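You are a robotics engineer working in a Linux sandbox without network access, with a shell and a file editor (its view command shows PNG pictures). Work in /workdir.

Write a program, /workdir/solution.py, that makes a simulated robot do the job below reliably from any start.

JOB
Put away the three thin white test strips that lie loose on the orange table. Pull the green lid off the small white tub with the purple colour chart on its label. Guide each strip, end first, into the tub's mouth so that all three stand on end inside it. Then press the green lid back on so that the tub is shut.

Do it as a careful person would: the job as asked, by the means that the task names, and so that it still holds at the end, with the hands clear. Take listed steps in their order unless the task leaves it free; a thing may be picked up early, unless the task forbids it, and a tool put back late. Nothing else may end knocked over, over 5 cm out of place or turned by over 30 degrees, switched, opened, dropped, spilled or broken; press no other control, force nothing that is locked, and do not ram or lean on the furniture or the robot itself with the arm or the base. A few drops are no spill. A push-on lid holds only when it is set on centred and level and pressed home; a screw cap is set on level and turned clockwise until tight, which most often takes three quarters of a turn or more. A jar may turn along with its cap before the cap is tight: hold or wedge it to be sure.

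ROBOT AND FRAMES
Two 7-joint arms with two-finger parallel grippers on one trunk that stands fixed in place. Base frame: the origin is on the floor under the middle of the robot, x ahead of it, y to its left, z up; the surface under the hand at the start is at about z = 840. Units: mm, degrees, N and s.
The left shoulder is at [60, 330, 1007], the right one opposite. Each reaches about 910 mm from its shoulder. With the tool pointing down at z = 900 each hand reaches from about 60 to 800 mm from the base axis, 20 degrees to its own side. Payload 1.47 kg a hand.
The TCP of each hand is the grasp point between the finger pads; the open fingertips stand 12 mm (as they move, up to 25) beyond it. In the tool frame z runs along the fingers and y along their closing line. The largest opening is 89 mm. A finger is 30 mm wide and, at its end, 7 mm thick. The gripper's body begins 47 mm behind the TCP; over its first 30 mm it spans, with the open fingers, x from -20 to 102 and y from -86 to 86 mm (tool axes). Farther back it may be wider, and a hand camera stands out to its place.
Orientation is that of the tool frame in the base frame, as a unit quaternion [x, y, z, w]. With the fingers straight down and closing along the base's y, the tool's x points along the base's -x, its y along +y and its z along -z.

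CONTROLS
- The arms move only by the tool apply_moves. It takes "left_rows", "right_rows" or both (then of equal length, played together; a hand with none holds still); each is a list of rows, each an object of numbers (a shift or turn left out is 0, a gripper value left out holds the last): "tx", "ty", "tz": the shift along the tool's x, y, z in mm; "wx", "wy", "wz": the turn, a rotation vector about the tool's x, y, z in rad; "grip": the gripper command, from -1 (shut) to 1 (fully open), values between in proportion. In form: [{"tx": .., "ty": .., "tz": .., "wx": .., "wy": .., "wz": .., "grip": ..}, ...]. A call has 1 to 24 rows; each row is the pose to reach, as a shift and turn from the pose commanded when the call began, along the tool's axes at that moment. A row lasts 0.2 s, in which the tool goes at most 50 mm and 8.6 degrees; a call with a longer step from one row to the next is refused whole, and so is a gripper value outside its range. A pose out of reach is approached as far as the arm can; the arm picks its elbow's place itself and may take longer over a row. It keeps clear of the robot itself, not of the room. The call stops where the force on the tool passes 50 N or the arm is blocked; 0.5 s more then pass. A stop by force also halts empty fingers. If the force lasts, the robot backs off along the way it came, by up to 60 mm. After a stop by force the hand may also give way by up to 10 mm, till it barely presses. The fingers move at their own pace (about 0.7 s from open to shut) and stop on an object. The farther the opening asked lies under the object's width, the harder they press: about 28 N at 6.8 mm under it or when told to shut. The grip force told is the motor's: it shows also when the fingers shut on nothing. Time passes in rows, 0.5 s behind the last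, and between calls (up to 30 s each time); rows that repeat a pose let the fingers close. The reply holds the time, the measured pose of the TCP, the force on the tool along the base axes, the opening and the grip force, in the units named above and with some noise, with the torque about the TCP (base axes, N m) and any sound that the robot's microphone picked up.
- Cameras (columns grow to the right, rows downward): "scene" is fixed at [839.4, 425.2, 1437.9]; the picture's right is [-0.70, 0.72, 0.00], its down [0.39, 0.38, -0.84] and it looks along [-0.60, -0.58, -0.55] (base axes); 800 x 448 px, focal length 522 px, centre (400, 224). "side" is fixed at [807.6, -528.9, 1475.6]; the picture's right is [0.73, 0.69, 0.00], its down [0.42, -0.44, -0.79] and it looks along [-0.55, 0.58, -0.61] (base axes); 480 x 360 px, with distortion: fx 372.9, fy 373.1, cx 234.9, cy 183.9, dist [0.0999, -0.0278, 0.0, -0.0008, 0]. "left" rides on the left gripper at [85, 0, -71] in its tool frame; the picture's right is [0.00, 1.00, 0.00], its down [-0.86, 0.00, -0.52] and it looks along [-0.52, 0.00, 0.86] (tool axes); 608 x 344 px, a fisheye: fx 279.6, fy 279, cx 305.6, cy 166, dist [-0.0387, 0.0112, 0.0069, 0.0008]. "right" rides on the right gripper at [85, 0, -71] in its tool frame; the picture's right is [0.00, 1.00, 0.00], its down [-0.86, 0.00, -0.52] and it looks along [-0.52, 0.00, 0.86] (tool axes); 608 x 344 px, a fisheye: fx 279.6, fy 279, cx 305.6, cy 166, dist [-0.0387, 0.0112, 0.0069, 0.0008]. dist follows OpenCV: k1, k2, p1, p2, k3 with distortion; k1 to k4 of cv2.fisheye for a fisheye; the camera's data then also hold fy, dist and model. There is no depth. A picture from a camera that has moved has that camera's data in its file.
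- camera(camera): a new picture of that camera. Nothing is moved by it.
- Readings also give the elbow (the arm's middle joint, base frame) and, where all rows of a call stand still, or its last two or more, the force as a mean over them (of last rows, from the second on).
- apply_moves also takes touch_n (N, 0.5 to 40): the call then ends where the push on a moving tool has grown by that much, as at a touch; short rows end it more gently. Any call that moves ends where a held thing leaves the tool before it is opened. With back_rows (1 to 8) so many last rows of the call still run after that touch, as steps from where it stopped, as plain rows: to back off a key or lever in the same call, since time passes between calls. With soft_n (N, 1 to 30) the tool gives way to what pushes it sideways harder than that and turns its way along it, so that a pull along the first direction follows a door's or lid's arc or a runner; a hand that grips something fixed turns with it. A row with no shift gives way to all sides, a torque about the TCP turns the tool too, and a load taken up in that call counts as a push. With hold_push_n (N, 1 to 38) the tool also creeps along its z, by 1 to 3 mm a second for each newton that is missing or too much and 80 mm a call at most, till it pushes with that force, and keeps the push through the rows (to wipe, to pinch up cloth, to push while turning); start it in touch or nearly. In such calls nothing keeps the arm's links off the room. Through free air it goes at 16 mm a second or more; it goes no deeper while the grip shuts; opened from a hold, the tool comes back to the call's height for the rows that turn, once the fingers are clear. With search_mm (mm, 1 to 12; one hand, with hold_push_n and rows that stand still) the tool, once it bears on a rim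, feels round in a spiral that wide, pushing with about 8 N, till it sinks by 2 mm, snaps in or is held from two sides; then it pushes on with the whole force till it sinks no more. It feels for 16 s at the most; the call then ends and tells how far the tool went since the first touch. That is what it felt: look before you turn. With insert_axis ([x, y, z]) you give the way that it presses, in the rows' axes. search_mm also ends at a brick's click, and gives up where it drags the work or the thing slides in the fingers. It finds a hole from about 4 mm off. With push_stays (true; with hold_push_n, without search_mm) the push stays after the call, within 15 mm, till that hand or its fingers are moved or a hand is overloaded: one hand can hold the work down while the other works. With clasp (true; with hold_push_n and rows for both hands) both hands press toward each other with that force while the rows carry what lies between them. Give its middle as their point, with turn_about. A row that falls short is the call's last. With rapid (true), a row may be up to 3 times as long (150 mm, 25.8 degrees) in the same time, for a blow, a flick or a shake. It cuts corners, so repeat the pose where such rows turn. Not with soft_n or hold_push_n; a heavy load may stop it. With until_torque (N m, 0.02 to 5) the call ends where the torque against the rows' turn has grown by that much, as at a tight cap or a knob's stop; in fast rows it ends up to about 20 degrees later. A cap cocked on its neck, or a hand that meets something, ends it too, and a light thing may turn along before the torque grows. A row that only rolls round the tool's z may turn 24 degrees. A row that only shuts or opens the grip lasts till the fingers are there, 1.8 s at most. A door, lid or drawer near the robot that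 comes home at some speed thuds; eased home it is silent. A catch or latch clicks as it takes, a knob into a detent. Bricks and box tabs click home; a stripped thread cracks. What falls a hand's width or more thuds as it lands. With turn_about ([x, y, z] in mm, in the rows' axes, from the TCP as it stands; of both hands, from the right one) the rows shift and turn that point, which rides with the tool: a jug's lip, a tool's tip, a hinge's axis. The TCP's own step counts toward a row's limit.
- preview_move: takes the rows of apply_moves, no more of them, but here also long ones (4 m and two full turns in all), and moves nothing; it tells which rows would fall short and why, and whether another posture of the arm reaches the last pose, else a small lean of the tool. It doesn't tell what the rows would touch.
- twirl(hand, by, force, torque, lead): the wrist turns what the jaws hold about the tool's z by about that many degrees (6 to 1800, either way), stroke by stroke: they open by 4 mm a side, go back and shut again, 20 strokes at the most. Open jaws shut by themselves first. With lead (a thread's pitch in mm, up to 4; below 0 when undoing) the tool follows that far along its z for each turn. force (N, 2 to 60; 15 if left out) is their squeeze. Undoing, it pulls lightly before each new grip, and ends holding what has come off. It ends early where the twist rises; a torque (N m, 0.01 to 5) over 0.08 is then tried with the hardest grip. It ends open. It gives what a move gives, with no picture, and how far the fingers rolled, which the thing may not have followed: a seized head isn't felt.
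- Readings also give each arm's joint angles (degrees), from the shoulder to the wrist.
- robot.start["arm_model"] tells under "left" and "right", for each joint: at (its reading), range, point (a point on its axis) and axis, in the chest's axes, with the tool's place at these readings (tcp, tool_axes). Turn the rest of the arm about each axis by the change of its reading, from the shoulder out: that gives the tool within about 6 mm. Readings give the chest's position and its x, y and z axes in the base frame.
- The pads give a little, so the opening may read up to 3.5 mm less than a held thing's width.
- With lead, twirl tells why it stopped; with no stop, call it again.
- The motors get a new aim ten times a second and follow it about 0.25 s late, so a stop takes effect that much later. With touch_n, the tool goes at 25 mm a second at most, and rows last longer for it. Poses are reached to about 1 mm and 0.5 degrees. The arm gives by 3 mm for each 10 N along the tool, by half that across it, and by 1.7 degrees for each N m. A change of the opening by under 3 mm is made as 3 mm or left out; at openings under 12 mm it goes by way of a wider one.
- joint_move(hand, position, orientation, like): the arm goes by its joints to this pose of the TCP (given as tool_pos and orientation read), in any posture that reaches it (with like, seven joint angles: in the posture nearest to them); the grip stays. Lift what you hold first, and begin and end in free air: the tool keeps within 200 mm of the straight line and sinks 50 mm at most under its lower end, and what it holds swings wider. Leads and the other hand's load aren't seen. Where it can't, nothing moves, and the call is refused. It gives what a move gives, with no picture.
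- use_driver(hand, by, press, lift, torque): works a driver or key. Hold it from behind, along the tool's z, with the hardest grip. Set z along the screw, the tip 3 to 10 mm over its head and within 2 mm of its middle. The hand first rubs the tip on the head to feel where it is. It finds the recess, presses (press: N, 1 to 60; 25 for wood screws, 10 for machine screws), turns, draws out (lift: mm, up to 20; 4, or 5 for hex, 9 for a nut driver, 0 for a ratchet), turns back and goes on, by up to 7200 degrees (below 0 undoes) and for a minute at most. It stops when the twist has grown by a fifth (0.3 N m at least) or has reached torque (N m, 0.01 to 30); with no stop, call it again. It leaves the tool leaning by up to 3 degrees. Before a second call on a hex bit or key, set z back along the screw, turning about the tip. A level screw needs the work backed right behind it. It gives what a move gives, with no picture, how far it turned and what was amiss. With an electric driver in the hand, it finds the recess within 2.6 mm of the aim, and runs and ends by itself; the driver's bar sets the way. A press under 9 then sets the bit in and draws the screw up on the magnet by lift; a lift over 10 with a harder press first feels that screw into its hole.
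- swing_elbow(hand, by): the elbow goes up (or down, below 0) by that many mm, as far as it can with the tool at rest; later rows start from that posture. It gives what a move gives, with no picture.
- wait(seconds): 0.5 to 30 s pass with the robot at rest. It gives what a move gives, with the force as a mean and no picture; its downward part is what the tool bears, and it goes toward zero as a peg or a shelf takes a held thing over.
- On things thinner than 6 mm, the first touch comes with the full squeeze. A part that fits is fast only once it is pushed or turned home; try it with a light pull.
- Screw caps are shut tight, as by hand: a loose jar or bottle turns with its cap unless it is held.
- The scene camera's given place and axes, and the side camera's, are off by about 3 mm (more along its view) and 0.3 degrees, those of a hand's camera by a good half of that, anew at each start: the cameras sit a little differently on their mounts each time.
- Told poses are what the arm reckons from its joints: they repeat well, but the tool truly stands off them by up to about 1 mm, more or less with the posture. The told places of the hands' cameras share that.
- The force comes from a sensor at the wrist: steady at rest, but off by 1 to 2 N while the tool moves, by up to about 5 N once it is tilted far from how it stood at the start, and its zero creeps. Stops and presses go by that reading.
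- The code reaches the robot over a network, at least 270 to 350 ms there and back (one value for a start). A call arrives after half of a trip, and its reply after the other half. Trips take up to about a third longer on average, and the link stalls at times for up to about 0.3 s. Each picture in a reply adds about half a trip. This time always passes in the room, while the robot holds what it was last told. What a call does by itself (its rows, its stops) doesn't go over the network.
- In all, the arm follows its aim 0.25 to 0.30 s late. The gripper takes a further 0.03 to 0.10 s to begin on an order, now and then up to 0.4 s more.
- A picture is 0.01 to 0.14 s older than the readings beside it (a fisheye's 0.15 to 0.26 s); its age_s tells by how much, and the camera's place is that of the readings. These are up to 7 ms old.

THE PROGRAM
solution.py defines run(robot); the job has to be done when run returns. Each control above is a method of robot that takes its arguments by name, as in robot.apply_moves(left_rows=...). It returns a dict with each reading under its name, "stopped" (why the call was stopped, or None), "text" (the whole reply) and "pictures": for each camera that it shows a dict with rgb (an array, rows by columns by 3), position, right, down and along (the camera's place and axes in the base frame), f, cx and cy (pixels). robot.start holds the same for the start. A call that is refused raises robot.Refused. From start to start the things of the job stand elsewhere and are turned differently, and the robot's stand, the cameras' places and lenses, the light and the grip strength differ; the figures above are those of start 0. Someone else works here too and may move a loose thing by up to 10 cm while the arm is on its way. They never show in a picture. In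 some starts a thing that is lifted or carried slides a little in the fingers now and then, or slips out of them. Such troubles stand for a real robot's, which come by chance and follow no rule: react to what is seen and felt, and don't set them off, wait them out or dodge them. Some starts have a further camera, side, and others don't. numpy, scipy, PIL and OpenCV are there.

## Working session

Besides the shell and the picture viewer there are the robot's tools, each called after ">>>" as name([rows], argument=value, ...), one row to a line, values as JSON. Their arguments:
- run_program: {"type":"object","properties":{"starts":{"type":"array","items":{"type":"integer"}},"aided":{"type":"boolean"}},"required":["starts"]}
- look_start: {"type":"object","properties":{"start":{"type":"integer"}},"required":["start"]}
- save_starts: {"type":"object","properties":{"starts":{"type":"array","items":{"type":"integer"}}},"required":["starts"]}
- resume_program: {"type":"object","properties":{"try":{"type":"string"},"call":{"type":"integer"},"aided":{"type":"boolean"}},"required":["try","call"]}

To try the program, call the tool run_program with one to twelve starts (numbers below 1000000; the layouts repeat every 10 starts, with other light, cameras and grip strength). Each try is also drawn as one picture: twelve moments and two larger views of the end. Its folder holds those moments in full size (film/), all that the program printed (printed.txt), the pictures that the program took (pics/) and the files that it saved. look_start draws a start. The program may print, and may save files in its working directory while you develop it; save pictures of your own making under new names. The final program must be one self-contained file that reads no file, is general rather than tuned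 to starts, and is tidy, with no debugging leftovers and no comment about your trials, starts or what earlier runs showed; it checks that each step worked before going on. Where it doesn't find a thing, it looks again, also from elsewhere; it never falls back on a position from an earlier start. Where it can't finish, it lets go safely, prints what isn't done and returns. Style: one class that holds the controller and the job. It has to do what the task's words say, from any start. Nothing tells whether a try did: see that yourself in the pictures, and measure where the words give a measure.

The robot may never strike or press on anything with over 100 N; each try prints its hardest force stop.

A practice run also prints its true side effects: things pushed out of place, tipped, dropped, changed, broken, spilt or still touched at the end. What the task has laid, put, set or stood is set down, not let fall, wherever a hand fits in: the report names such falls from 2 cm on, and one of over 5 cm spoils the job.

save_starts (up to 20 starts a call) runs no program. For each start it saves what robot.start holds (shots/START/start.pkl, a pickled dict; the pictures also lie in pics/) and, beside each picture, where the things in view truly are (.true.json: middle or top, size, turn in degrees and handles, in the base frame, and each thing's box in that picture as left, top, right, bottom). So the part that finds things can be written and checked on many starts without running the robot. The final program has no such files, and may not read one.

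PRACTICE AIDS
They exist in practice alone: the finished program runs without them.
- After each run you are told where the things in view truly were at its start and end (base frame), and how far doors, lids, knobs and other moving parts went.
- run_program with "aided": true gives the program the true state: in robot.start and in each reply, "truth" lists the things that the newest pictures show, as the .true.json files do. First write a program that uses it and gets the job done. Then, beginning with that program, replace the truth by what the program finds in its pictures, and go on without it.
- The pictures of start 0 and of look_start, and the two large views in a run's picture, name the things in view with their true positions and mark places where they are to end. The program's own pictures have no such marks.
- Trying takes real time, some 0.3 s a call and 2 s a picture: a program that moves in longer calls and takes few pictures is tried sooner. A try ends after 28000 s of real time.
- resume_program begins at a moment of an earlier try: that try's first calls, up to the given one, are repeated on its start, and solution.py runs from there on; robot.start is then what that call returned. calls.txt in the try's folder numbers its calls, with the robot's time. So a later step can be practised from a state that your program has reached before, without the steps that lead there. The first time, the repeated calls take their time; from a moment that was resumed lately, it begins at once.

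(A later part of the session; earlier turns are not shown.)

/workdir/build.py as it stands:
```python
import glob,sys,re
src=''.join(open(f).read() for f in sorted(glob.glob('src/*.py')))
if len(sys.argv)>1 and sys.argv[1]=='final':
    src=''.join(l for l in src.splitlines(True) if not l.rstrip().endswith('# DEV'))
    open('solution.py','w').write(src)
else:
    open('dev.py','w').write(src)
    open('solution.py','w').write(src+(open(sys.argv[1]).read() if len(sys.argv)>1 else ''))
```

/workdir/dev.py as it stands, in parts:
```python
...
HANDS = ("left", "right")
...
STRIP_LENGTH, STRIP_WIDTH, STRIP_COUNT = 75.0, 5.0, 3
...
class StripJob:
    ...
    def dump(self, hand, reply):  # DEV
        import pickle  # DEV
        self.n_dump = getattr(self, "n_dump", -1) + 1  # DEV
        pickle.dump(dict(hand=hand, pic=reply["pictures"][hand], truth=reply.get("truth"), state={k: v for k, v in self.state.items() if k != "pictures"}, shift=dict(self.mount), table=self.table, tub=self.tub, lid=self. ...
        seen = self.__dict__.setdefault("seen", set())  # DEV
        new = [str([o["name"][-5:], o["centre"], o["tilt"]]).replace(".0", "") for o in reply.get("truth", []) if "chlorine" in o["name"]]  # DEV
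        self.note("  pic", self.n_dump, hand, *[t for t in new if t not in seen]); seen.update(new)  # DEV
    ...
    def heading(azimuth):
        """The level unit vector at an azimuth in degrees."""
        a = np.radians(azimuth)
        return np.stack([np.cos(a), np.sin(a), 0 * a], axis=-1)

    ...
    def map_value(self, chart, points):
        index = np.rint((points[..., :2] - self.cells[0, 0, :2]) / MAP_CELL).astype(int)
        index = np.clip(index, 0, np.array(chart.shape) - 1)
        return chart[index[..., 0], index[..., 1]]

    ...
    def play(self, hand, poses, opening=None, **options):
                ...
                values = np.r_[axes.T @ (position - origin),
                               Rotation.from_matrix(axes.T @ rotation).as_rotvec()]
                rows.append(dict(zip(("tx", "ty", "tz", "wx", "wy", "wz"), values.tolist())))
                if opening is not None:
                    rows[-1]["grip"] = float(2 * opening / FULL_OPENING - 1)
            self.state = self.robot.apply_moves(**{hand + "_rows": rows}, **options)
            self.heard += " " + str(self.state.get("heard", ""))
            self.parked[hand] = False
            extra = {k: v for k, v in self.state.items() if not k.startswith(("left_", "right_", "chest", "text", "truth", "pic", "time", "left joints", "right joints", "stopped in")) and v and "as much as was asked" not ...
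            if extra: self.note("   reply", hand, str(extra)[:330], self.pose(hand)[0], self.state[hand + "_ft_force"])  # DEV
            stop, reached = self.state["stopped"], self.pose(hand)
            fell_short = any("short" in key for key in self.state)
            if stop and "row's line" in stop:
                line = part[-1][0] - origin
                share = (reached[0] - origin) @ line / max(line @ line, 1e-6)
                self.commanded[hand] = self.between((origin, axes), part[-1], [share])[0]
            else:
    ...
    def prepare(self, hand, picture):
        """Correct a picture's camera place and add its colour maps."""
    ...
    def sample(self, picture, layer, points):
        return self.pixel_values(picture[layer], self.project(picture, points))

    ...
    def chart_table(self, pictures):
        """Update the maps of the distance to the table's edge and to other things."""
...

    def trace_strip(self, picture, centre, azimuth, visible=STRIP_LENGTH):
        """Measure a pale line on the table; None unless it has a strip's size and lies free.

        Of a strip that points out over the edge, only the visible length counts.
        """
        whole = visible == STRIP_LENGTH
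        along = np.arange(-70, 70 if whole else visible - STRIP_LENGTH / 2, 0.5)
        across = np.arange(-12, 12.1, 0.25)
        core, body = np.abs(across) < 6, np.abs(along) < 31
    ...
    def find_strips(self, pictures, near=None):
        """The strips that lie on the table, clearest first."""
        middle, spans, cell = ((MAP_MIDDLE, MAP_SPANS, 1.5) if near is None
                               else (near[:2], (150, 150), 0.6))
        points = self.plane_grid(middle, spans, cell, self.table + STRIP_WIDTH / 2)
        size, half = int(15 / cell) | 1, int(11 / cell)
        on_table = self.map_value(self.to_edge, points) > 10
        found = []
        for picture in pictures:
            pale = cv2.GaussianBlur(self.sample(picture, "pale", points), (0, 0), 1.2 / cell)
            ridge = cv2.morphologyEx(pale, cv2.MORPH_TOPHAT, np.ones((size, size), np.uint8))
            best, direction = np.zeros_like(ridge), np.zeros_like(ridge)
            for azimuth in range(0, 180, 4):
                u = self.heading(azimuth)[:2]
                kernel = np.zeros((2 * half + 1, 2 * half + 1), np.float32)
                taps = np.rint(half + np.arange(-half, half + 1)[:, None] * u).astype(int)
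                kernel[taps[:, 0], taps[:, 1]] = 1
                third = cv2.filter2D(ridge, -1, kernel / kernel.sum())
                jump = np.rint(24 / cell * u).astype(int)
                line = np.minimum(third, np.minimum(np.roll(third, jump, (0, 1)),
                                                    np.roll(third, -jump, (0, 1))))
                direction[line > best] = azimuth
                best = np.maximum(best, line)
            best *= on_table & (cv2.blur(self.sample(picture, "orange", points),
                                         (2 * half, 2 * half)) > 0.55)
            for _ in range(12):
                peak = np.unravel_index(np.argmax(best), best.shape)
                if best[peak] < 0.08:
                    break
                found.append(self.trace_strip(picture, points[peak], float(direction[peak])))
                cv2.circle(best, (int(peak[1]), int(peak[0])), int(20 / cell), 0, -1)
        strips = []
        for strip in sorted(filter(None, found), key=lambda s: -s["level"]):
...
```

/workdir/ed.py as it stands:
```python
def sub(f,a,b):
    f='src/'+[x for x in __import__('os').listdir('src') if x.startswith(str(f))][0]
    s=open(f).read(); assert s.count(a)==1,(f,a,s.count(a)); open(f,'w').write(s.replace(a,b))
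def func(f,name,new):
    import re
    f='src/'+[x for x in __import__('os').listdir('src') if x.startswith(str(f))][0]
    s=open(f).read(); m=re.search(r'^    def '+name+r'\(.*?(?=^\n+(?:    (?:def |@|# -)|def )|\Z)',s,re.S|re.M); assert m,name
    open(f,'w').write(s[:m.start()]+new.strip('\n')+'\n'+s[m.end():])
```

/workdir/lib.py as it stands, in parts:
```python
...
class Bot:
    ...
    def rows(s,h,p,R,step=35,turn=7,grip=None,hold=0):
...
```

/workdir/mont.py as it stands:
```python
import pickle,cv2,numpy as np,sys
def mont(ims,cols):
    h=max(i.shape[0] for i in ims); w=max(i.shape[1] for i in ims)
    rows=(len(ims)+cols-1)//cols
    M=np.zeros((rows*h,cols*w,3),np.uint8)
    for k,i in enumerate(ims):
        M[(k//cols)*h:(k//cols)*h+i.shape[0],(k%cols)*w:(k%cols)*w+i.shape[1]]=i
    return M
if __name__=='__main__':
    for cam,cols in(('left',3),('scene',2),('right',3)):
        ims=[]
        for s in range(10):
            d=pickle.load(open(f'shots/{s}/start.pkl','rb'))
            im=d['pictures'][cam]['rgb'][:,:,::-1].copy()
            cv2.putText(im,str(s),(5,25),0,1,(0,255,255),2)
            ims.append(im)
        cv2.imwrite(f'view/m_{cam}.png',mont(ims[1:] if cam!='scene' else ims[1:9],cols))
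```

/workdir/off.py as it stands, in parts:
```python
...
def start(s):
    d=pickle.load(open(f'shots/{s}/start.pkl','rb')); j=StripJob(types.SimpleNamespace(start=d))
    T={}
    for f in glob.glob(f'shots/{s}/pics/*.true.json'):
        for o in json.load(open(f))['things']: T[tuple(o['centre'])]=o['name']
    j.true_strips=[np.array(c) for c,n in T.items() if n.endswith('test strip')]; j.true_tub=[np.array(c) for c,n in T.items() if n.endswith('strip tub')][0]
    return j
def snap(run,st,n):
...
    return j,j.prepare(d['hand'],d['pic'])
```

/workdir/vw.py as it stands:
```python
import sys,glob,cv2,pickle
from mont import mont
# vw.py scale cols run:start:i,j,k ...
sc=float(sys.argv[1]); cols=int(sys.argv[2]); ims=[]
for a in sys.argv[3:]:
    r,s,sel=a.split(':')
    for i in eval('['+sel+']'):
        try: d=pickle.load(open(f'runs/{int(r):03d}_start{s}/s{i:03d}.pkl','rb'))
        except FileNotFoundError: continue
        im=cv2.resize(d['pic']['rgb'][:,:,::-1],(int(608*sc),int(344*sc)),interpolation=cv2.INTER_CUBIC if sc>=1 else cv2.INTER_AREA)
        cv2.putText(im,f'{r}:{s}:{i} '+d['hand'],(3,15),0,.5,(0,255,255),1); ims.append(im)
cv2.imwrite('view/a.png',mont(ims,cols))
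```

```bash
cd /workdir && ./lg 23 4 "lid\?|mouth\?|   strip" | sed -n '8,60p' | cut -c1-250; echo; ./lg 23 5 "lid\?|mouth\?|reply" | sed -n '1,90p' | cut -c1-150
```

```text
26    reply right {'stops so far': '1, the hardest at 73 N'} [ 498.3   77.2 1060.8] [-0.3, 0.0, -0.3]
33    reply right {'stops so far': '1, the hardest at 73 N'} [ 339.9 -370.2 1209.9] [0.1, 0.1, -0.2]
33 survey [457.95 153.55 931.  ] True None ['on edge', 'on edge', 'on edge'] 0
42 begin hold the tub right 3.86 {'azimuth': 120} [  25.   44.    3.   92.   80.   84. -136.]
44    reply right {'hardest press of base, trunk or arm so far': '46 N', 'stops so far': '1, the hardest at 73 N'} [504.7  80.5 924.8] [1.2, -1.0, -0.2]
46    reply right {'stopped': 'stopped in row 4 (right hand): the arm was blocked (hand on something outside); the commanded pose is now the measured one', 'hardest press of base, trunk or arm so far': '48 N', 'stops so 
46 SETBACK the right hand did not get there (stopped in row 4 (right hand): the arm was blocked (hand on something outside); the commanded pose is now the measured one)
48    reply right {'hardest press of base, trunk or arm so far': '48 N', 'stops so far': '2, the hardest at 73 N'} [ 501.8   72.6 1064.1] [-0.3, 0.0, -0.5]
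55    reply right {'hardest press of base, trunk or arm so far': '48 N', 'stops so far': '2, the hardest at 73 N'} [ 339.8 -369.6 1209.7] [0.0, 0.2, -0.2]
55 survey [457.95 153.7  931.  ] True None ['on edge', 'on edge', 'on edge'] 0
64 begin hold the tub right 3.82 {'azimuth': 120} [  25.   44.    3.   92.   80.   84. -136.]
66    reply right {'hardest press of base, trunk or arm so far': '48 N', 'stops so far': '2, the hardest at 73 N'} [498.8  76.9 904.8] [-0.1, 0.4, -0.3]
69    reply right {'hardest press of base, trunk or arm so far': '48 N', 'stops so far': '2, the hardest at 73 N'} [464.2 134.4 894. ] [-0.5, -0.1, -0.1]
70    reply right {'hardest press of base, trunk or arm so far': '48 N', 'stops so far': '2, the hardest at 73 N'} [461.6 140.  894. ] [0.0, 0.4, -0.4]
72    reply right {'hardest press of base, trunk or arm so far': '48 N', 'stops so far': '2, the hardest at 73 N'} [461.6 139.8 894. ] [0.0, 0.4, -0.1]
72 holding [455.2  151.15 931.  ] 40.3 [ 0.   0.4 -0.1]
75 begin reach the lid left 0.15 {'azimuth': 120} [ 24.  -4.  -0. 128.   0.  56. 144.]
76    reply left {'hardest press of base, trunk or arm so far': '48 N', 'stops so far': '2, the hardest at 73 N'} [455.  151.6 975.6] [-0.1, 0.2, 0.5]
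79    reply left {'hardest press of base, trunk or arm so far': '48 N', 'stops so far': '2, the hardest at 73 N'} [456.9 151.1 941.5] [-0.1, 0.1, 0.4]
81    reply left {'hardest press of base, trunk or arm so far': '48 N', 'stops so far': '2, the hardest at 73 N'} [457.2 150.4 941.8] [-1.4, 0.8, 0.6]
81 lid gripped 47.1 [-1.4  0.8  0.6]
87    reply left {'heard': 'pop', 'hardest press of base, trunk or arm so far': '48 N', 'stops so far': '2, the hardest at 73 N'} [457.6 150.3 975.3] [0.1, -0.2, 0.1]
87 pulled 47.1 [ 0.1 -0.2  0.1] [-0.2  0.2  0. ]
87   pic 15 right ['b lid', [458, 149, 958], 0]
90    reply left {'hardest press of base, trunk or arm so far': '48 N', 'stops so far': '2, the hardest at 73 N'} [562.7 240.9 878.2] [0.2, -0.1, 0.5]
94    reply left {'hardest press of base, trunk or arm so far': '48 N', 'stops so far': '2, the hardest at 73 N'} [562.6 241.  863.9] [0.0, -0.1, 0.5]
94 laid down [562.6 241.  863.9]
96    reply left {'hardest press of base, trunk or arm so far': '48 N', 'stops so far': '2, the hardest at 73 N'} [562.6 241.  863.9] [0.1, -0.1, 0.2]
98    reply left {'hardest press of base, trunk or arm so far': '48 N', 'stops so far': '2, the hardest at 73 N'} [ 562.4  241.2 1059.9] [0.1, -0.1, 0.0]
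102    reply left {'hardest press of base, trunk or arm so far': '48 N', 'stops so far': '2, the hardest at 73 N'} [ 340.2  369.9 1209.8] [0.1, 0.0, 0.3]
103    reply right {'hardest press of base, trunk or arm so far': '48 N', 'stops so far': '2, the hardest at 73 N'} [461.8 139.8 894.2] [0.0, 0.2, 0.5]
103 tub down [461.8 139.8 894.2]
105    reply right {'hardest press of base, trunk or arm so far': '48 N', 'stops so far': '2, the hardest at 73 N'} [461.9 139.8 894.2] [-0.2, 0.0, -0.1]
108    reply right {'hardest press of base, trunk or arm so far': '48 N', 'stops so far': '2, the hardest at 73 N'} [ 499.8   73.4 1059.9] [-0.4, 0.4, -0.9]
114    reply right {'hardest press of base, trunk or arm so far': '48 N', 'stops so far': '2, the hardest at 73 N'} [ 340.1 -369.3 1210.2] [0.3, 0.1, 0.3]
114   pic 16 left ['b lid', [563, 240, 846], 0]
114 survey [458.55 148.5  928.  ] False [561.5 242.  853. ] ['on edge', 'on edge', 'on edge'] 0
122 begin take a strip right 2.47 {'azimuth': 0} [ 52.  23.  19. 113. -97.  68. 132.]
126    reply right {'hardest press of base, trunk or arm so far': '48 N', 'stops so far': '2, the hardest at 73 N'} [ 482.4 -165.6  872.9] [0.2, -0.1, 0.0]
128    reply right {'hardest press of base, trunk or arm so far': '48 N', 'stops so far': '2, the hardest at 73 N'} [ 496.8 -166.9  869.2] [0.2, 0.1, -0.1]
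130    reply right {'hardest press of base, trunk or arm so far': '48 N', 'stops so far': '2, the hardest at 73 N'} [ 496.8 -166.9  869.3] [0.1, 0.2, -0.3]
133    reply right {'hardest press of base, trunk or arm so far': '48 N', 'stops so far': '2, the hardest at 73 N'} [ 496.9 -166.8  865.1] [0.1, -0.3, 0.7]
133 table at [ 496.9 -166.8  865.1]
134    reply right {'hardest press of base, trunk or arm so far': '48 N', 'stops so far': '2, the hardest at 73 N'} [ 497.  -166.8  865.1] [-0.2, -0.2, 0.3]
135    reply right {'hardest press of base, trunk or arm so far': '48 N', 'stops so far': '2, the hardest at 73 N'} [ 497.1 -166.9  866.2] [0.3, 0.1, 0.0]
140    reply right {'hardest press of base, trunk or arm so far': '48 N', 'stops so far': '2, the hardest at 73 N'} [ 463.5  148.9 1029.2] [-0.2, 0.4, 0.4]
146 begin get a view left 1.14 {'bearing': 80, 'elevation': 45} [ -24.   14.    0.  111.   53.  103. -136.]
147    reply left {'hardest press of base, trunk or arm so far': '48 N', 'stops so far': '2, the hardest at 73 N'} [ 484.3  292.6 1009.4] [0.0, 0.2, 0.3]
147   pic 20 left ['strip', [474, 148, 983], 20]
147    held? 0.7 2.6 0.66 64.5 [-79.5    0.    24.31]
149    reply right {'hardest press of base, trunk or arm so far': '48 N', 'stops so far': '2, the hardest at 73 N'} [ 458.9  151.2 1028.6] [-0.2, -0.2, 0.4]
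153    reply right {'hardest press of base, trunk or arm so far': '48 N', 'stops so far': '2, the hardest at 73 N'} [447.2 151.2 942.6] [-0.1, 0.1, 0.0]
153   pic 21 left ['strip', [458, 151, 897], 20]

6   pic 0 left ['p tub', [360, 186, 884], 0] ['strip', [464, 123, 842], 90] ['strip', [484, -117, 842], 90] ['strip', [504, -227, 842], 90] ['b lid', 
6 camera left [ 82.5  -1.  -68.9] 0.37
12 camera right [ 81.9   1.  -66.6] 0.37
12    strip [ 504.36 -227.48  842.5 ] 79.74 0.52 76.5 5.25 0.89 1.0
12    strip [ 484.7  -116.33  842.5 ] 80.71 0.37 76.0 5.75 0.98 1.0
12    strip [463.25 121.04 842.5 ] 80.13 0.36 75.5 7.5 0.9 1.0
12 survey [358.35 189.15 931.  ] True None ['on edge', 'on edge', 'on edge'] 0
22 begin hold the tub right 3.6 {'azimuth': 105} [  36.   26.    4.  122.  105.   67. -149.]
30 holding [359.2  187.55 931.  ] 41.5 [-0.3 -1.1  0.4]
32 begin reach the lid left 0.22 {'azimuth': 105} [ 25. -25.   0. 147.   0.  58. 130.]
33   pic 7 left ['p tub', [359, 186, 884], 0] ['b lid', [359, 186, 924], 0]
38 lid gripped 47.2 [-0.1  0.1  0.3]
43 pulled 47.2 [-0.2  0.2  0.1] [-0.4 -1.2  2.2]
43   pic 8 right ['b lid', [359, 185, 957], 0]
51 laid down [458.5 286.5 863.7]
59 tub down [362.4 174.9 894. ]
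70   pic 9 left ['b lid', [459, 286, 846], 0]
70    strip [ 503.72 -231.54  842.5 ] 79.27 0.42 85.0 5.5 0.85 1.0
70    strip [463.34 122.52 842.5 ] 80.8 0.39 76.0 7.5 0.94 1.0
76 begin get a view left 1.0 {'bearing': 114, 'elevation': 65} [ 19. -37.   0. 133.   0.  84. 133.]
76    strip [ 483.82 -116.08  842.5 ] 80.6 0.47 74.0 8.5 0.94 1.0
76    strip [463.2  122.17 842.5 ] 80.65 0.41 76.5 6.25 0.85 1.0
76 survey [358.9 186.2 928. ] False [455.5  286.35 853.  ] ['on edge', 'on edge', 'on edge'] 0
87 begin take a strip right 3.02 {'azimuth': 150} [  31.   47.    9.   74.   57.   96. -125.]
87    strip [ 483.05 -116.65  842.5 ] 80.37 0.64 73.0 3.25 0.98 1.0
87    strip [ 502.11 -227.78  842.5 ] 79.91 0.6 78.0 4.0 0.89 1.0
90   pic 13 right ['strip', [526, -87, 840], 100]
90 SETBACK no strip lies where one was seen
99    strip [525.12 -91.51 842.5 ] 83.37 1.11 75.0 7.25 1.38 1.0
99    strip [ 504.54 -226.67  842.5 ] 79.89 0.48 76.5 5.25 0.86 1.0
99    strip [463.2  120.51 842.5 ] 81.21 0.45 72.0 7.5 0.96 1.0
99 survey [359.05 184.9  928.  ] False [455.35 287.5  853.  ] ['flat', 'on edge', 'on edge'] 0
108 begin take a strip right 3.02 {'azimuth': 150} [  30.   47.   11.   75.   56.   95. -125.]
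108    strip [ 502.98 -229.08  842.5 ] 80.06 0.66 76.5 3.0 0.92 1.0
112    strip [ 502.75 -232.81  842.5 ] 80.38 0.78 68.5 1.75 0.95 0.76
112    strip [ 650.54 -242.18  842.5 ] 117.01 0.32 80.5 9.0 0.97 0.62
119 table at [ 509.7 -191.4  865.7]
132 begin get a view left 1.9 {'bearing': 100, 'elevation': 45} [ -48.  -18.    1.  147.   51.  103. -140.]
133   pic 18 left ['strip', [345, 192, 987], 160]
133    held? 0.5 1.2 0.78 59.5 [-74.5    0.    23.18]
139   pic 19 left ['strip', [358, 187, 901], 160]
139    foot 0.01 0.4
158   pic 20 left ['strip', [366, 183, 881], 165]
158    strip [525.22 -91.27 842.5 ] 83.67 1.12 75.0 7.25 1.36 1.0
158    strip [463.93 124.37 842.5 ] 80.94 0.38 77.5 7.5 0.92 1.0
158 survey [359.05 185.25 928.  ] False [455.95 287.8  853.  ] ['flat', 'on edge'] 1
166 begin take a strip right 3.08 {'azimuth': 150} [  20.   49.   27.   75.   46.   90. -121.]
166 SETBACK no strip lies where one was seen
171    strip [524.47 -91.29 842.5 ] 83.76 1.11 75.0 7.25 1.38 1.0
171    strip [463.94 124.45 842.5 ] 80.89 0.36 78.0 7.5 0.91 1.0
180 begin get a view left 1.0 {'bearing': 194, 'elevation': 65} [  33.  -37.   -0.  133.    0.   84. -133.]
180    strip [524.56 -83.61 842.5 ] 84.05 0.83 74.5 8.25 1.28 1.0
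180    strip [463.84 119.96 842.5 ] 80.81 0.52 68.0 6.75 0.83 1.0
193 begin get a view right 1.0 {'bearing': -160, 'elevation': 65} [  64.   16.   -0.   80.    0.   84. -136.]
194    strip [522.35 -83.31 842.5 ] 83.36 1.05 73.5 6.25 1.22 1.0
194    strip [463.85 123.68 842.5 ] 80.63 0.63 75.0 6.0 0.8 1.0
202 begin get a view right 1.0 {'bearing': -113, 'elevation': 65} [ 20. -18.   0. 111.   0.  87. 133.]
203    strip [525.45 -89.6  842.5 ] 83.52 1.12 75.0 6.25 1.19 1.0
203    strip [464.6  121.32 842.5 ] 80.4 0.44 75.0 4.0 1.06 1.0
213 begin get a view left 1.0 {'bearing': 193, 'elevation': 65} [  34.  -18.   -0.  111.    0.   87. -133.]
214    strip [525.71 -84.43 842.5 ] 84.12 0.96 74.5 7.25 1.31 1.0
214    strip [464.72 123.62 842.5 ] 80.52 0.45 74.5 5.25 0.88 1.0
226 begin get a view right 0.43 {'bearing': 173, 'elevation': 65} [ -42.  -65.    0.  152. -147.  -53.  135.]
227    strip [525.36 -89.59 842.5 ] 82.96 1.09 75.0 6.5 1.16 1.0
227    strip [464.61 122.11 842.5 ] 80.34 0.52 70.5 4.25 1.05 1.0
239 begin get a view left 0.42 {'bearing': -173, 'elevation': 65} [ -42.  -65.    0.  152. -147.  -54.  135.]
240    strip [526.05 -82.01 842.5 ] 84.22 0.95 76.0 8.25 1.29 1.0
240    strip [465.36 125.88 842.5 ] 80.28 0.43 72.0 6.5 0.83 1.0
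251 begin get a view right 0.43 {'bearing': -161, 'elevation': 65} [ 19. -32.  -0. 153.   0.   9.  -0.]
252    strip [527.38 -86.44 842.5 ] 83.83 1.37 74.5 5.75 1.38 1.0
252    strip [465.36 125.71 842.5 ] 80.5 0.56 75.5 3.75 1.03 1.0
252    strip [718.64 -60.29 842.5 ] 49.56 0.5 76.5 6.5 1.09 0.6
252 survey [359.05 185.4  928.  ] False [456.5  288.65 853.  ] ['flat', 'on edge'] 1
264 begin slide a strip right 7.43 {} [ 41.   8.  17. 111.  -3.  61.  13.]
264    strip [527.76 -86.75 842.5 ] 83.5 1.06 74.5 6.0 1.12 1.0
267    strip [527.48 -87.25 842.5 ] 83.87 1.23 74.0 5.5 1.24 1.0
274 table at [525.8 -94.5 866.1]
283 dragged [433.1   3.4 865.9] [ 2.1 -2.1  6.6] None
286   pic 34 right ['strip', [440, -2, 840], 100]
286    strip [439.83  -0.78 842.5 ] 128.19 1.13 74.0 5.25 1.19 1.0
292 table at [444.4  -8.7 866.1]
299 dragged [373.4  60.6 865.9] [ 1.  -1.9  5.3] None
302   pic 35 right ['strip', [374, 60, 840], 100]
302    strip [374.14  60.92 842.5 ] 134.48 1.27 73.5 5.25 1.21 0.99
302    edge [331.5  107.18 840.  ] [322.5  107.11 840.  ] [-32.48  37.66   0.  ] 0.97
308 table at [378.8  55.  865.9]
313 dragged [348.8  91.7 866. ] [ 2.2 -2.6  6.2] None
316   pic 36 right ['strip', [346, 93, 840], 99]
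316    edge [331.   107.18 840.  ] [322.5  107.11 840.  ] [-5.01  4.68  0.  ] 0.43
322 table at [350.9  87.4 866.1]
```

```bash
cd /workdir && python3 - <<'E'
from ed import *
sub(40,'"right joints", "stopped in"))','"right joints", "stopped in", "stops so", "hardest"))')
E
./lg 23 4 "lid\?|mouth\?|   strip" | sed -n '4,8p' | cut -c1-350; echo; ./lg 23 5 "lid\?|reply" | sed -n '105,190p' | cut -c1-150; ls runs/023_start4 runs/023_start4/film
```

```text
12 survey [458.15 153.2  931.  ] True None ['on edge', 'on edge', 'on edge'] 0
21 begin hold the tub right 3.9 {'azimuth': 120} [  25.   44.    3.   92.   80.   84. -136.]
24    reply right {'stopped': 'stopped in row 4 (right hand): the force on the tool passed its limit at 73 N (the readings are from after the stop); the commanded pose is now the measured one', 'stops so far': '1, the ha
24 SETBACK the right hand did not get there (stopped in row 4 (right hand): the force on the tool passed its limit at 73 N (the readings are from after the stop); the commanded pose is now the measured one)
26    reply right {'stops so far': '1, the hardest at 73 N'} [ 498.3   77.2 1060.8] [-0.3, 0.0, -0.3]

327   pic 37 right ['strip', [342, 97, 840], 99]
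327    edge [331.   107.18 840.  ] [322.5  107.11 840.  ] [-1.09  0.32  0.  ] 0.25
334    mouth? 12 [359.05 185.1  928.  ] 0.94
334    strip [345.62  89.3  842.5 ] 135.29 0.84 69.0 8.5 1.31 0.79
334    strip [463.4  122.04 842.5 ] 80.73 0.42 73.0 7.75 0.94 1.0
338 begin get a view left 1.0 {'bearing': 114, 'elevation': 65} [ 19. -37.  -0. 133.   0.  84. 133.]
339    mouth? 12 [359.05 186.25 928.  ] 0.98
339    strip [343.21  98.17 842.5 ] 135.6 1.11 72.0 6.25 1.28 0.66
339    strip [463.26 122.03 842.5 ] 80.58 0.53 72.0 6.0 0.89 1.0
348 begin get a view right 1.0 {'bearing': -160, 'elevation': 65} [  63.   16.   -0.   80.    0.   84. -136.]
350    mouth? 12 [359.05 186.25 928.  ] 0.98
350    strip [343.14  96.17 842.5 ] 135.29 1.24 70.5 5.75 1.24 0.77
350    strip [463.84 123.7  842.5 ] 80.45 0.62 73.5 6.0 0.83 1.0
357 begin get a view right 1.0 {'bearing': -113, 'elevation': 65} [ 20. -18.   0. 111.   0.  87. 133.]
358    mouth? 12 [359.05 186.25 928.  ] 0.98
358    strip [464.99 123.76 842.5 ] 80.57 0.43 73.0 4.0 1.06 1.0
368 begin get a view left 1.0 {'bearing': 193, 'elevation': 65} [  34.  -18.   -0.  111.    0.   87. -133.]
369    mouth? 12 [359.05 186.25 928.  ] 0.98
369    strip [464.35 121.93 842.5 ] 80.76 0.45 73.5 5.25 0.88 1.0
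381 begin get a view right 0.43 {'bearing': 173, 'elevation': 65} [ -42.  -65.    0.  152. -147.  -53.  135.]
382    mouth? 12 [359.05 186.25 928.  ] 0.98
382    strip [465.92 126.58 842.5 ] 80.65 0.63 72.0 3.75 1.09 1.0
392 begin get a view left 0.42 {'bearing': -173, 'elevation': 65} [ -42.  -65.    0.  152. -147.  -54.  135.]
394    mouth? 12 [359.05 186.25 928.  ] 0.98
394    strip [344.25  99.34 842.5 ] 135.56 1.13 73.0 6.5 1.28 0.68
394    strip [464.89 124.27 842.5 ] 81.04 0.45 74.5 6.25 0.85 1.0
403 begin get a view right 0.43 {'bearing': -161, 'elevation': 65} [ 19. -32.  -0. 153.   0.   9.  -0.]
404    mouth? 12 [359.05 186.25 928.  ] 0.98
404    strip [717.91 -60.97 842.5 ] 49.04 0.51 76.5 6.5 1.11 0.6
404    strip [465.07 123.75 842.5 ] 80.63 0.49 73.5 3.75 0.99 1.0
404 survey [359.05 186.25 928.  ] False [456.65 288.2  853.  ] ['overhanging', 'on edge'] 1
413 begin take a strip right 4.13 {'azimuth': 30} [  74.   10.   -3.  129. -119.   45.  143.]
431 begin get a view left 1.37 {'bearing': 100, 'elevation': 45} [ -48.  -18.    1.  147.   51.  103. -140.]
432   pic 48 left ['strip', [369, 193, 980], 159]
432    mouth? 12 [359.4  186.25 928.  ] 0.89
432    held? 0.0 0.0 0.91 66.0 [-81.    0.   22.5]
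438   pic 49 left ['strip', [357, 185, 895], 159]
438    foot 0.01 0.4
456   pic 50 left ['strip', [359, 186, 878], 144]
456    mouth? 12 [359.1  184.75 928.  ] 0.96
456    strip [463.48 121.99 842.5 ] 80.97 0.41 75.0 7.5 0.94 1.0
460 begin get a view left 1.0 {'bearing': 114, 'elevation': 65} [ 19. -36.   0. 133.   0.  84. 133.]
462    mouth? 12 [359.1  186.25 928.  ] 0.99
462    strip [463.4  123.54 842.5 ] 80.32 0.54 73.5 6.0 0.9 1.0
471 begin get a view right 1.0 {'bearing': -160, 'elevation': 65} [  63.   16.   -0.   80.    0.   84. -136.]
472    mouth? 12 [359.1  186.25 928.  ] 0.99
472    strip [463.86 123.42 842.5 ] 80.55 0.67 74.0 6.0 0.87 1.0
480 begin get a view right 1.0 {'bearing': -113, 'elevation': 65} [ 20. -18.   0. 111.   0.  87. 133.]
481    mouth? 12 [359.1  186.25 928.  ] 0.99
481    strip [464.82 122.27 842.5 ] 80.4 0.45 75.5 4.0 1.08 1.0
490 begin get a view left 1.0 {'bearing': 193, 'elevation': 65} [  34.  -18.   -0.  111.    0.   87. -133.]
491    mouth? 12 [359.1  186.25 928.  ] 0.99
491    strip [464.29 120.45 842.5 ] 80.79 0.48 68.5 5.25 0.9 1.0
503 begin get a view right 0.43 {'bearing': 173, 'elevation': 65} [ -42.  -65.    0.  152. -147.  -53.  135.]
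504    mouth? 12 [359.1  186.25 928.  ] 0.99
504    strip [464.97 123.89 842.5 ] 80.59 0.57 73.0 3.75 1.05 1.0
504    strip [336.71   3.08 842.5 ] 70.27 0.47 82.0 7.5 1.01 0.82
504    strip [ 759.18 -125.91  842.5 ] 28.02 0.25 69.0 6.75 0.92 1.0
504 survey [359.1  186.25 928.  ] False [455.5  286.35 853.  ] ['on edge', 'on edge'] 2
515 begin take a strip left 3.55 {'azimuth': -90} [  56.  -36.  -71.  156.   45.   59. -129.]
515    strip [464.5  126.58 842.5 ] 80.63 0.35 74.0 4.75 0.94 1.0
515 SETBACK no strip lies where one was seen
520    mouth? 12 [358.6 185.4 928. ] 0.94
520    strip [463.22 122.31 842.5 ] 80.74 0.38 80.0 7.25 0.91 1.0
520    strip [336.49  54.55 842.5 ] 111.98 0.29 72.5 9.0 0.99 0.69
520 survey [358.6 185.4 928. ] False [455.5 287.  853. ] ['on edge'] 2
527 begin take a strip right 3.22 {'azimuth': 0} [ 73.  24.  10. 111. -85.  75. 132.]
527    strip [463.68 124.41 842.5 ] 80.42 0.57 77.0 4.25 0.95 1.0
527 SETBACK no strip lies where one was seen
531    mouth? 12 [358.95 185.4  928.  ] 0.93
531    strip [464.37 120.77 842.5 ] 80.29 0.53 73.0 6.25 1.15 1.0
540 begin get a view left 1.0 {'bearing': 194, 'elevation': 65} [  33.  -37.    0.  133.    0.   84. -133.]
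541    mouth? 12 [359.8  186.75 928.  ] 0.94
541    strip [464.69 123.29 842.5 ] 80.49 0.58 75.0 6.75 0.87 1.0
553 begin get a view right 1.0 {'bearing': -160, 'elevation': 65} [  64.   16.    0.   80.    0.   84. -136.]
554    mouth? 12 [359.45 186.25 928.  ] 0.95
554    strip [463.67 122.97 842.5 ] 80.58 0.61 75.0 6.0 0.82 1.0
562 begin get a view right 1.0 {'bearing': -113, 'elevation': 65} [ 20. -18.   0. 111.   0.  87. 133.]
563    mouth? 12 [359.45 186.25 928.  ] 0.95
563    strip [465.17 124.96 842.5 ] 80.39 0.4 75.5 4.0 1.06 1.0
572 begin get a view left 1.0 {'bearing': 193, 'elevation': 65} [  34.  -18.   -0.  111.    0.   87. -133.]
574    mouth? 12 [359.45 186.25 928.  ] 0.95
574    strip [464.9  124.28 842.5 ] 80.53 0.44 75.5 5.25 0.89 1.0
586 begin get a view right 0.43 {'bearing': 173, 'elevation': 65} [ -42.  -65.    0.  152. -147.  -53.  135.]
587    mouth? 12 [359.45 186.25 928.  ] 0.95
587    strip [464.77 122.54 842.5 ] 80.41 0.55 74.0 3.75 1.07 1.0
runs/023_start4:
calls.txt
film
film.png
log.txt
pics
printed.txt
s000.pkl
s001.pkl
s002.pkl
s003.pkl
s004.pkl
s005.pkl
s006.pkl
s007.pkl
s008.pkl
s009.pkl
s010.pkl
s011.pkl
s012.pkl
s013.pkl
s014.pkl
s015.pkl
s016.pkl
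s017.pkl
s018.pkl
s019.pkl
s020.pkl
s021.pkl
s022.pkl
s023.pkl
s024.pkl
s025.pkl
s026.pkl
s027.pkl
s028.pkl
s029.pkl
s030.pkl
s031.pkl
s032.pkl
s033.pkl
s034.pkl
s035.pkl
s036.pkl
s037.pkl
s038.pkl
s039.pkl
s040.pkl
s041.pkl
s042.pkl
s043.pkl
s044.pkl
s045.pkl
solution.py

runs/023_start4/film:
00_0s.png
01_21s.png
02_48s.png
03_75s.png
04_94s.png
05_114s.png
06_140s.png
07_168s.png
08_202s.png
09_255s.png
10_303s.png
11_352s.png
```

View /workdir/runs/023_start4/film.png

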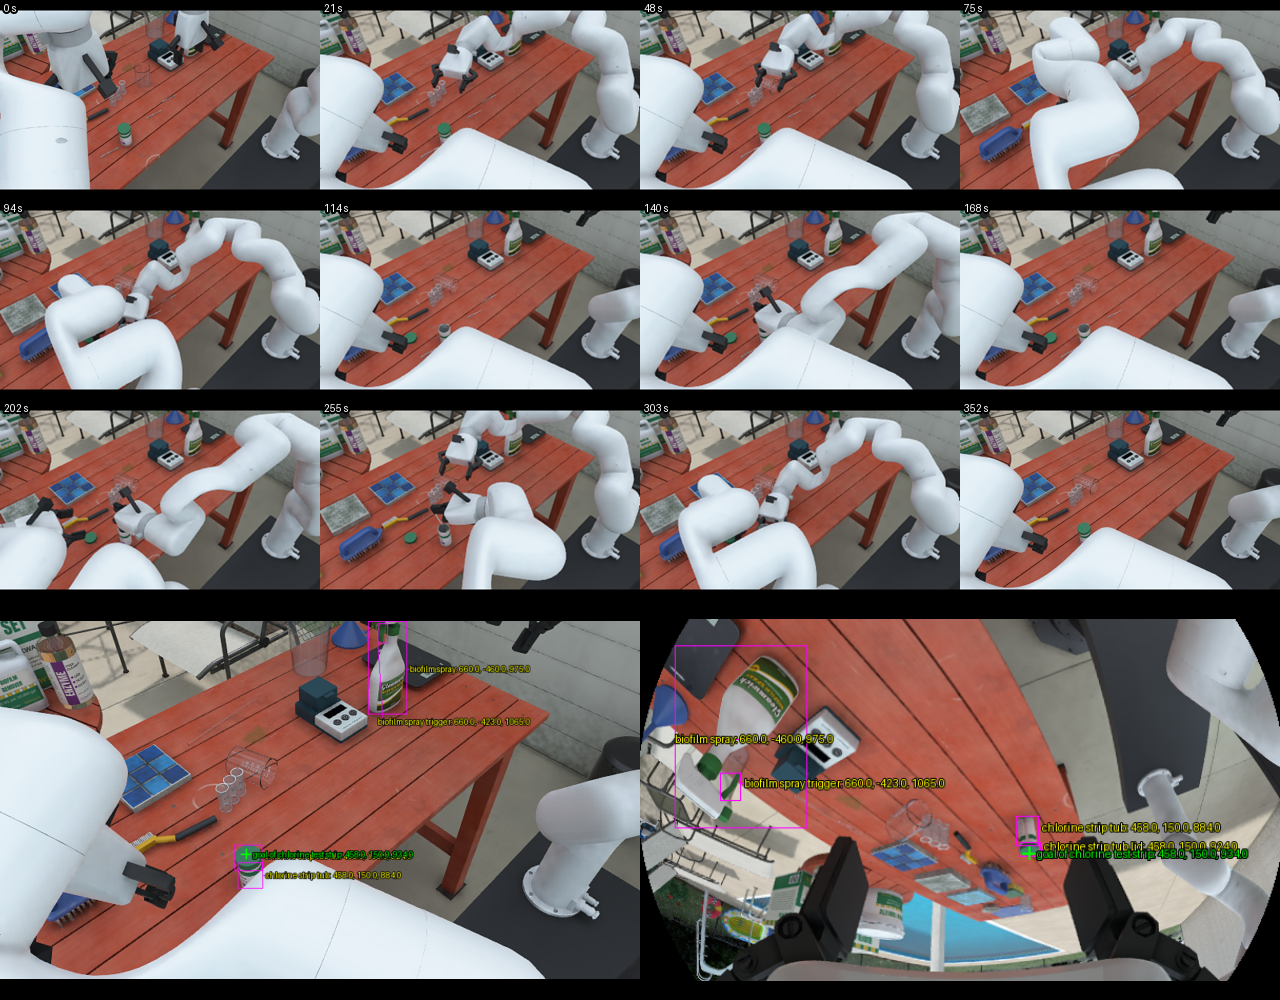

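```bash
cd /workdir && grep -nE "pic|SETBACK" runs/023_start5/log.txt | grep -B1 SETBACK | cut -c1-80; tail -12 runs/023_start5/log.txt | cut -c1-150; for s in 1 2 3; do grep -E "pic|SETBACK" runs/023_start$s/log.txt | grep -B1 SETBACK | grep pic | cut -c1-30 | tr '\n' ';'; echo; done
```

```text
53:90   pic 13 right ['strip', [526, -87, 840], 100]
54:90 SETBACK no strip lies where one was seen
--
89:166   pic 22 right
90:166 SETBACK no strip lies where one was seen
--
293:515   pic 57 left
295:515 SETBACK no strip lies where one was seen
--
306:527   pic 60 right
308:527 SETBACK no strip lies where one was seen
--
389:653   pic 74 right
391:653 SETBACK the tub is out of sight
637    mouth? 12 [359.45 186.25 928.  ] 0.95
637    lid? 13.0 [459.35 284.   853.  ] 0.89
637    strip [465.15 122.21 842.5 ] 80.61 0.34 71.0 4.75 1.01 1.0
637 survey [359.45 186.25 928.  ] False [459.35 284.   853.  ] [] 2
644 begin park left 0.0 {} [-27. -35.  -0. 110.  20. 102.  98.]
651 begin hold the tub right 3.43 {'azimuth': 120} [  33.   34.    4.  109.   88.   77. -142.]
651   pic 73 right
651    mouth? 150 [357.45 187.75 928.  ] 0.55
653   pic 74 right
653    mouth? 150 [356.45 190.25 928.  ] 0.4
653 SETBACK the tub is out of sight
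661 begin park right 0.0 {} [-27. -35.  -0. 110.  20. 102.  98.]
140   pic 17 left;212   pic 27 left ['strip', [4;225   pic 30 left;475   pic 60 right;488   pic 63 left;
136   pic 18 right;293   pic 35 right;384   pic 46 right;410   pic 49 right;421   pic 52 right;
84   pic 12 right ['strip', [4;
```

```bash
cd /workdir && python3 vw.py 0.8 3 23:5:22,73,74 23:1:30,60,63 23:2:46,49,52; grep -E "pic 12" runs/023_start3/log.txt
```

```text
84   pic 12 right ['strip', [409, -167, 840], 100]
```

View /workdir/view/a.png

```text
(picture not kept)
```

```bash
cd /workdir && cat off.py t4.py && ls runs/*/s000.pkl | wc -l && ls runs/*/s*.pkl | wc -l && nproc && python3 -c "
import pickle;d=pickle.load(open('runs/023_start1/s030.pkl','rb'));print(d['truth'][:3])"; grep -c "stops so" src/40*
```

```text
import pickle,glob,json,time,types
from dev import *
from mont import mont
np.set_printoptions(precision=2,suppress=True,linewidth=170)
def note(s,*a):
    if not getattr(s,'quiet',0): print(*[round(float(x),2) if isinstance(x,(float,np.floating)) else x for x in a])
StripJob.note=note
def start(s):
    d=pickle.load(open(f'shots/{s}/start.pkl','rb')); j=StripJob(types.SimpleNamespace(start=d))
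    T={}
    for f in glob.glob(f'shots/{s}/pics/*.true.json'):
        for o in json.load(open(f))['things']: T[tuple(o['centre'])]=o['name']
    j.true_strips=[np.array(c) for c,n in T.items() if n.endswith('test strip')]; j.true_tub=[np.array(c) for c,n in T.items() if n.endswith('strip tub')][0]
    return j
def snap(run,st,n):
    d=pickle.load(open(f'runs/{run:03d}_start{st}/s{n:03d}.pkl','rb')); j=start(0)
    j.state=d['state']; j.mount=d['shift']; j.table=d['table']; j.tub=d['tub']; j.lid=d['lid']; j.to_edge=j.to_edge+100; j.truth=d['truth']; j.hand=d['hand']
    return j,j.prepare(d['hand'],d['pic'])
from off import *
def scene(run,st,n):
    j0=start(st%20); j0.chart_table([j0.prepare(h,j0.state['pictures'][h]) for h in HANDS])
    j,p=snap(run,st,n); _,q=snap(run,st,n+1); j.bare=j0.bare; j.chart_table([p,q]); j.covered=False
    j.strips=[dict(s,lie='flat' if s['level']>.85 else 'on edge') for s in j.find_strips([p,q])]; return j
if __name__=='__main__':
  j=scene(17,2,24); print(j.edge,j.outward)
  for s in j.strips:
    for f in (j.plan_slide_to_edge,j.plan_slide_clear):
        t=time.time(); P=f(s); print(f.__name__,len(P),round(time.time()-t,1))
        for p in P[:3]: print('   ',p['hand'],p['goal']['centre'],round(p['goal']['azimuth']),p['press'],round(p['cost'],1),[(q['hand'],q['azimuth'],round(float(q['cost']),1)) for q in j.add_watch(j.plan_stowing([p['goal']]))[:3]] if 'edge' in p['goal'] else '')
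  for a in ((17,1,13),(17,1,22),(17,1,23),(17,2,17),(17,0,13),(17,0,16),(17,0,17)):
    j,p=snap(*a); j.find_mouth([p])
13
623
2
[{'name': 'chlorine strip tub', 'centre': [376.0, 143.0, 884.0], 'size': [42.0, 42.0, 88.0], 'yaw': 15.0, 'tilt': 0, 'foot_top_z': [840.0, 928.0]}, {'name': 'chlorine test strip', 'centre': [410.0, 148.0, 840.0], 'size': [5.0, 13.0, 74.0], 'yaw': -17.0, 'tilt': 80, 'foot_top_z': [828.0, 853.0]}, {'name': 'chlorine test strip', 'centre': [374.0, 148.0, 880.0], 'size': [5.0, 13.0, 74.0], 'yaw': -128.0, 'tilt': 172, 'foot_top_z': [842.0, 917.0]}]
1
```

```bash
cd /workdir && cp -r src src_v1 && python3 - <<'E'
from ed import *
func(60,'trace_strip','''
    def trace_strip(self, picture, centre, azimuth):
        """Measure a pale line on the table; None unless it is straight and of a strip's size.

        One of its ends may be hidden, or out over the table's edge.
        """
        along, across = np.arange(-70, 70, 0.5), np.arange(-12, 12.1, 0.25)
        core, body = np.abs(across) < 6, np.abs(along) < 31
        for _ in range(3):
            u, v = self.heading(azimuth), self.heading(azimuth + 90)
            points = centre + along[:, None, None] * u + across[:, None] * v
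            pale = ndimage.gaussian_filter(self.sample(picture, "pale", points), (2, 1))
            sides = [np.percentile(pale[:, s * across > 4], 35, axis=1) for s in (1, -1)]
            patch = pale[:, core] - np.maximum(*sides)[:, None]
            profile = patch.max(axis=1)
            level = np.percentile(profile[body], 60)
            if level < 0.08:
                return None
            gain = np.cumsum(np.minimum(profile / level, 1) - 0.5)
            last = np.argmax(gain - np.minimum.accumulate(gain))
            first = np.argmin(gain[:last + 1])
            if last - first < 40 or first < 16 or last > len(along) - 16:
                return None
            weight = np.maximum(patch[first:last] - 0.4 * level, 0) + 1e-9
            line, trust = weight @ across[core] / weight.sum(axis=1), weight.sum(axis=1)
            slope, offset = np.polyfit(along[first:last], line, 1, w=np.sqrt(trust))
            wood = self.sample(picture, "orange", points) * (pale < 0.1 + 0.3 * level)
            free = np.array([wood[beyond, core].mean() > 0.5
                             for beyond in (slice(first - 16, first - 6), slice(last + 6, last + 16))])
            middles = along[[first, last]] + [STRIP_LENGTH / 2, -STRIP_LENGTH / 2]
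            middle = middles[free | ~free.any()].mean()
            centre = centre + middle * u + (offset + slope * middle) * v
            azimuth += np.degrees(np.arctan(slope))
        length = along[last] - along[first]
        bend = np.sqrt(np.average((line - offset - slope * along[first:last]) ** 2, weights=trust))
        section = patch[first:last].mean(axis=0)
        width = 0.25 * np.sum(section > section.max() / 2)
        beside = wood[first:last, np.abs(across) > 8].mean()
        light = self.sample(picture, "bright", points[first:last, np.abs(across) < 0.6]).mean()
        return dict(centre=centre, azimuth=azimuth, width=width, level=level, length=length, light=light, beside=beside, bend=bend, free=int(free.sum()))  # DEV
''')
sub(60,'''                line = np.minimum(third, np.minimum(np.roll(third, jump, (0, 1)),
                                                    np.roll(third, -jump, (0, 1))))
''','''                ahead, behind = (np.minimum(third, np.roll(third, j, (0, 1))) for j in (jump, -jump))
                line = np.minimum(ahead, behind) + 0.25 * np.abs(ahead - behind)
''')
sub(60,"self.map_value(self.to_edge, points) > 10\n","self.map_value(self.to_edge, points) > 4\n")
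sub(60,"(2 * half, 2 * half)) > 0.55)","(2 * half, 2 * half)) > 0.4)")
E
python3 build.py
cat > t5.py <<'E'
# gather strip candidates on all dumps
from off import *
import re,sys
from multiprocessing import Pool
def work(a):
    run,st=a; rows=[]
    j0=start(st%20); j0.quiet=1; j0.chart_table([j0.prepare(h,j0.state['pictures'][h]) for h in HANDS])
    try: j0.chart_table([snap(run,st,n)[1] for n in (2,3)])
    except Exception: return []
    for f in sorted(glob.glob(f'runs/{run:03d}_start{st}/s*.pkl')):
        n=int(f[-7:-4])
        if n<2: continue
        j,p=snap(run,st,n); j.quiet=1; j.to_edge=j0.to_edge; j.to_clutter=j0.to_clutter
        T=[o for o in j.truth if o['name'].endswith('test strip') and o['centre'][2]<846]
        got=[]; tr=j.trace_strip
        def spy(*a):
            r=tr(*a)
            if r: got.append(r)
            return r
        j.trace_strip=spy; j.find_strips([p])
        rows.append(dict(id=(run,st,n),T=T,got=got,cam=p['position']))
    return rows
if __name__=='__main__':
    A=[(17,0),(17,1),(17,2)]+[(23,s) for s in range(1,6)]
    R=sum(Pool(2).map(work,A,1),[]); pickle.dump(R,open('cands.pkl','wb')); print(len(R))
E
time OMP_NUM_THREADS=1 python3 t5.py
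```

```text
376
real	3m24.436s
user	5m33.839s
sys	0m7.188s
```

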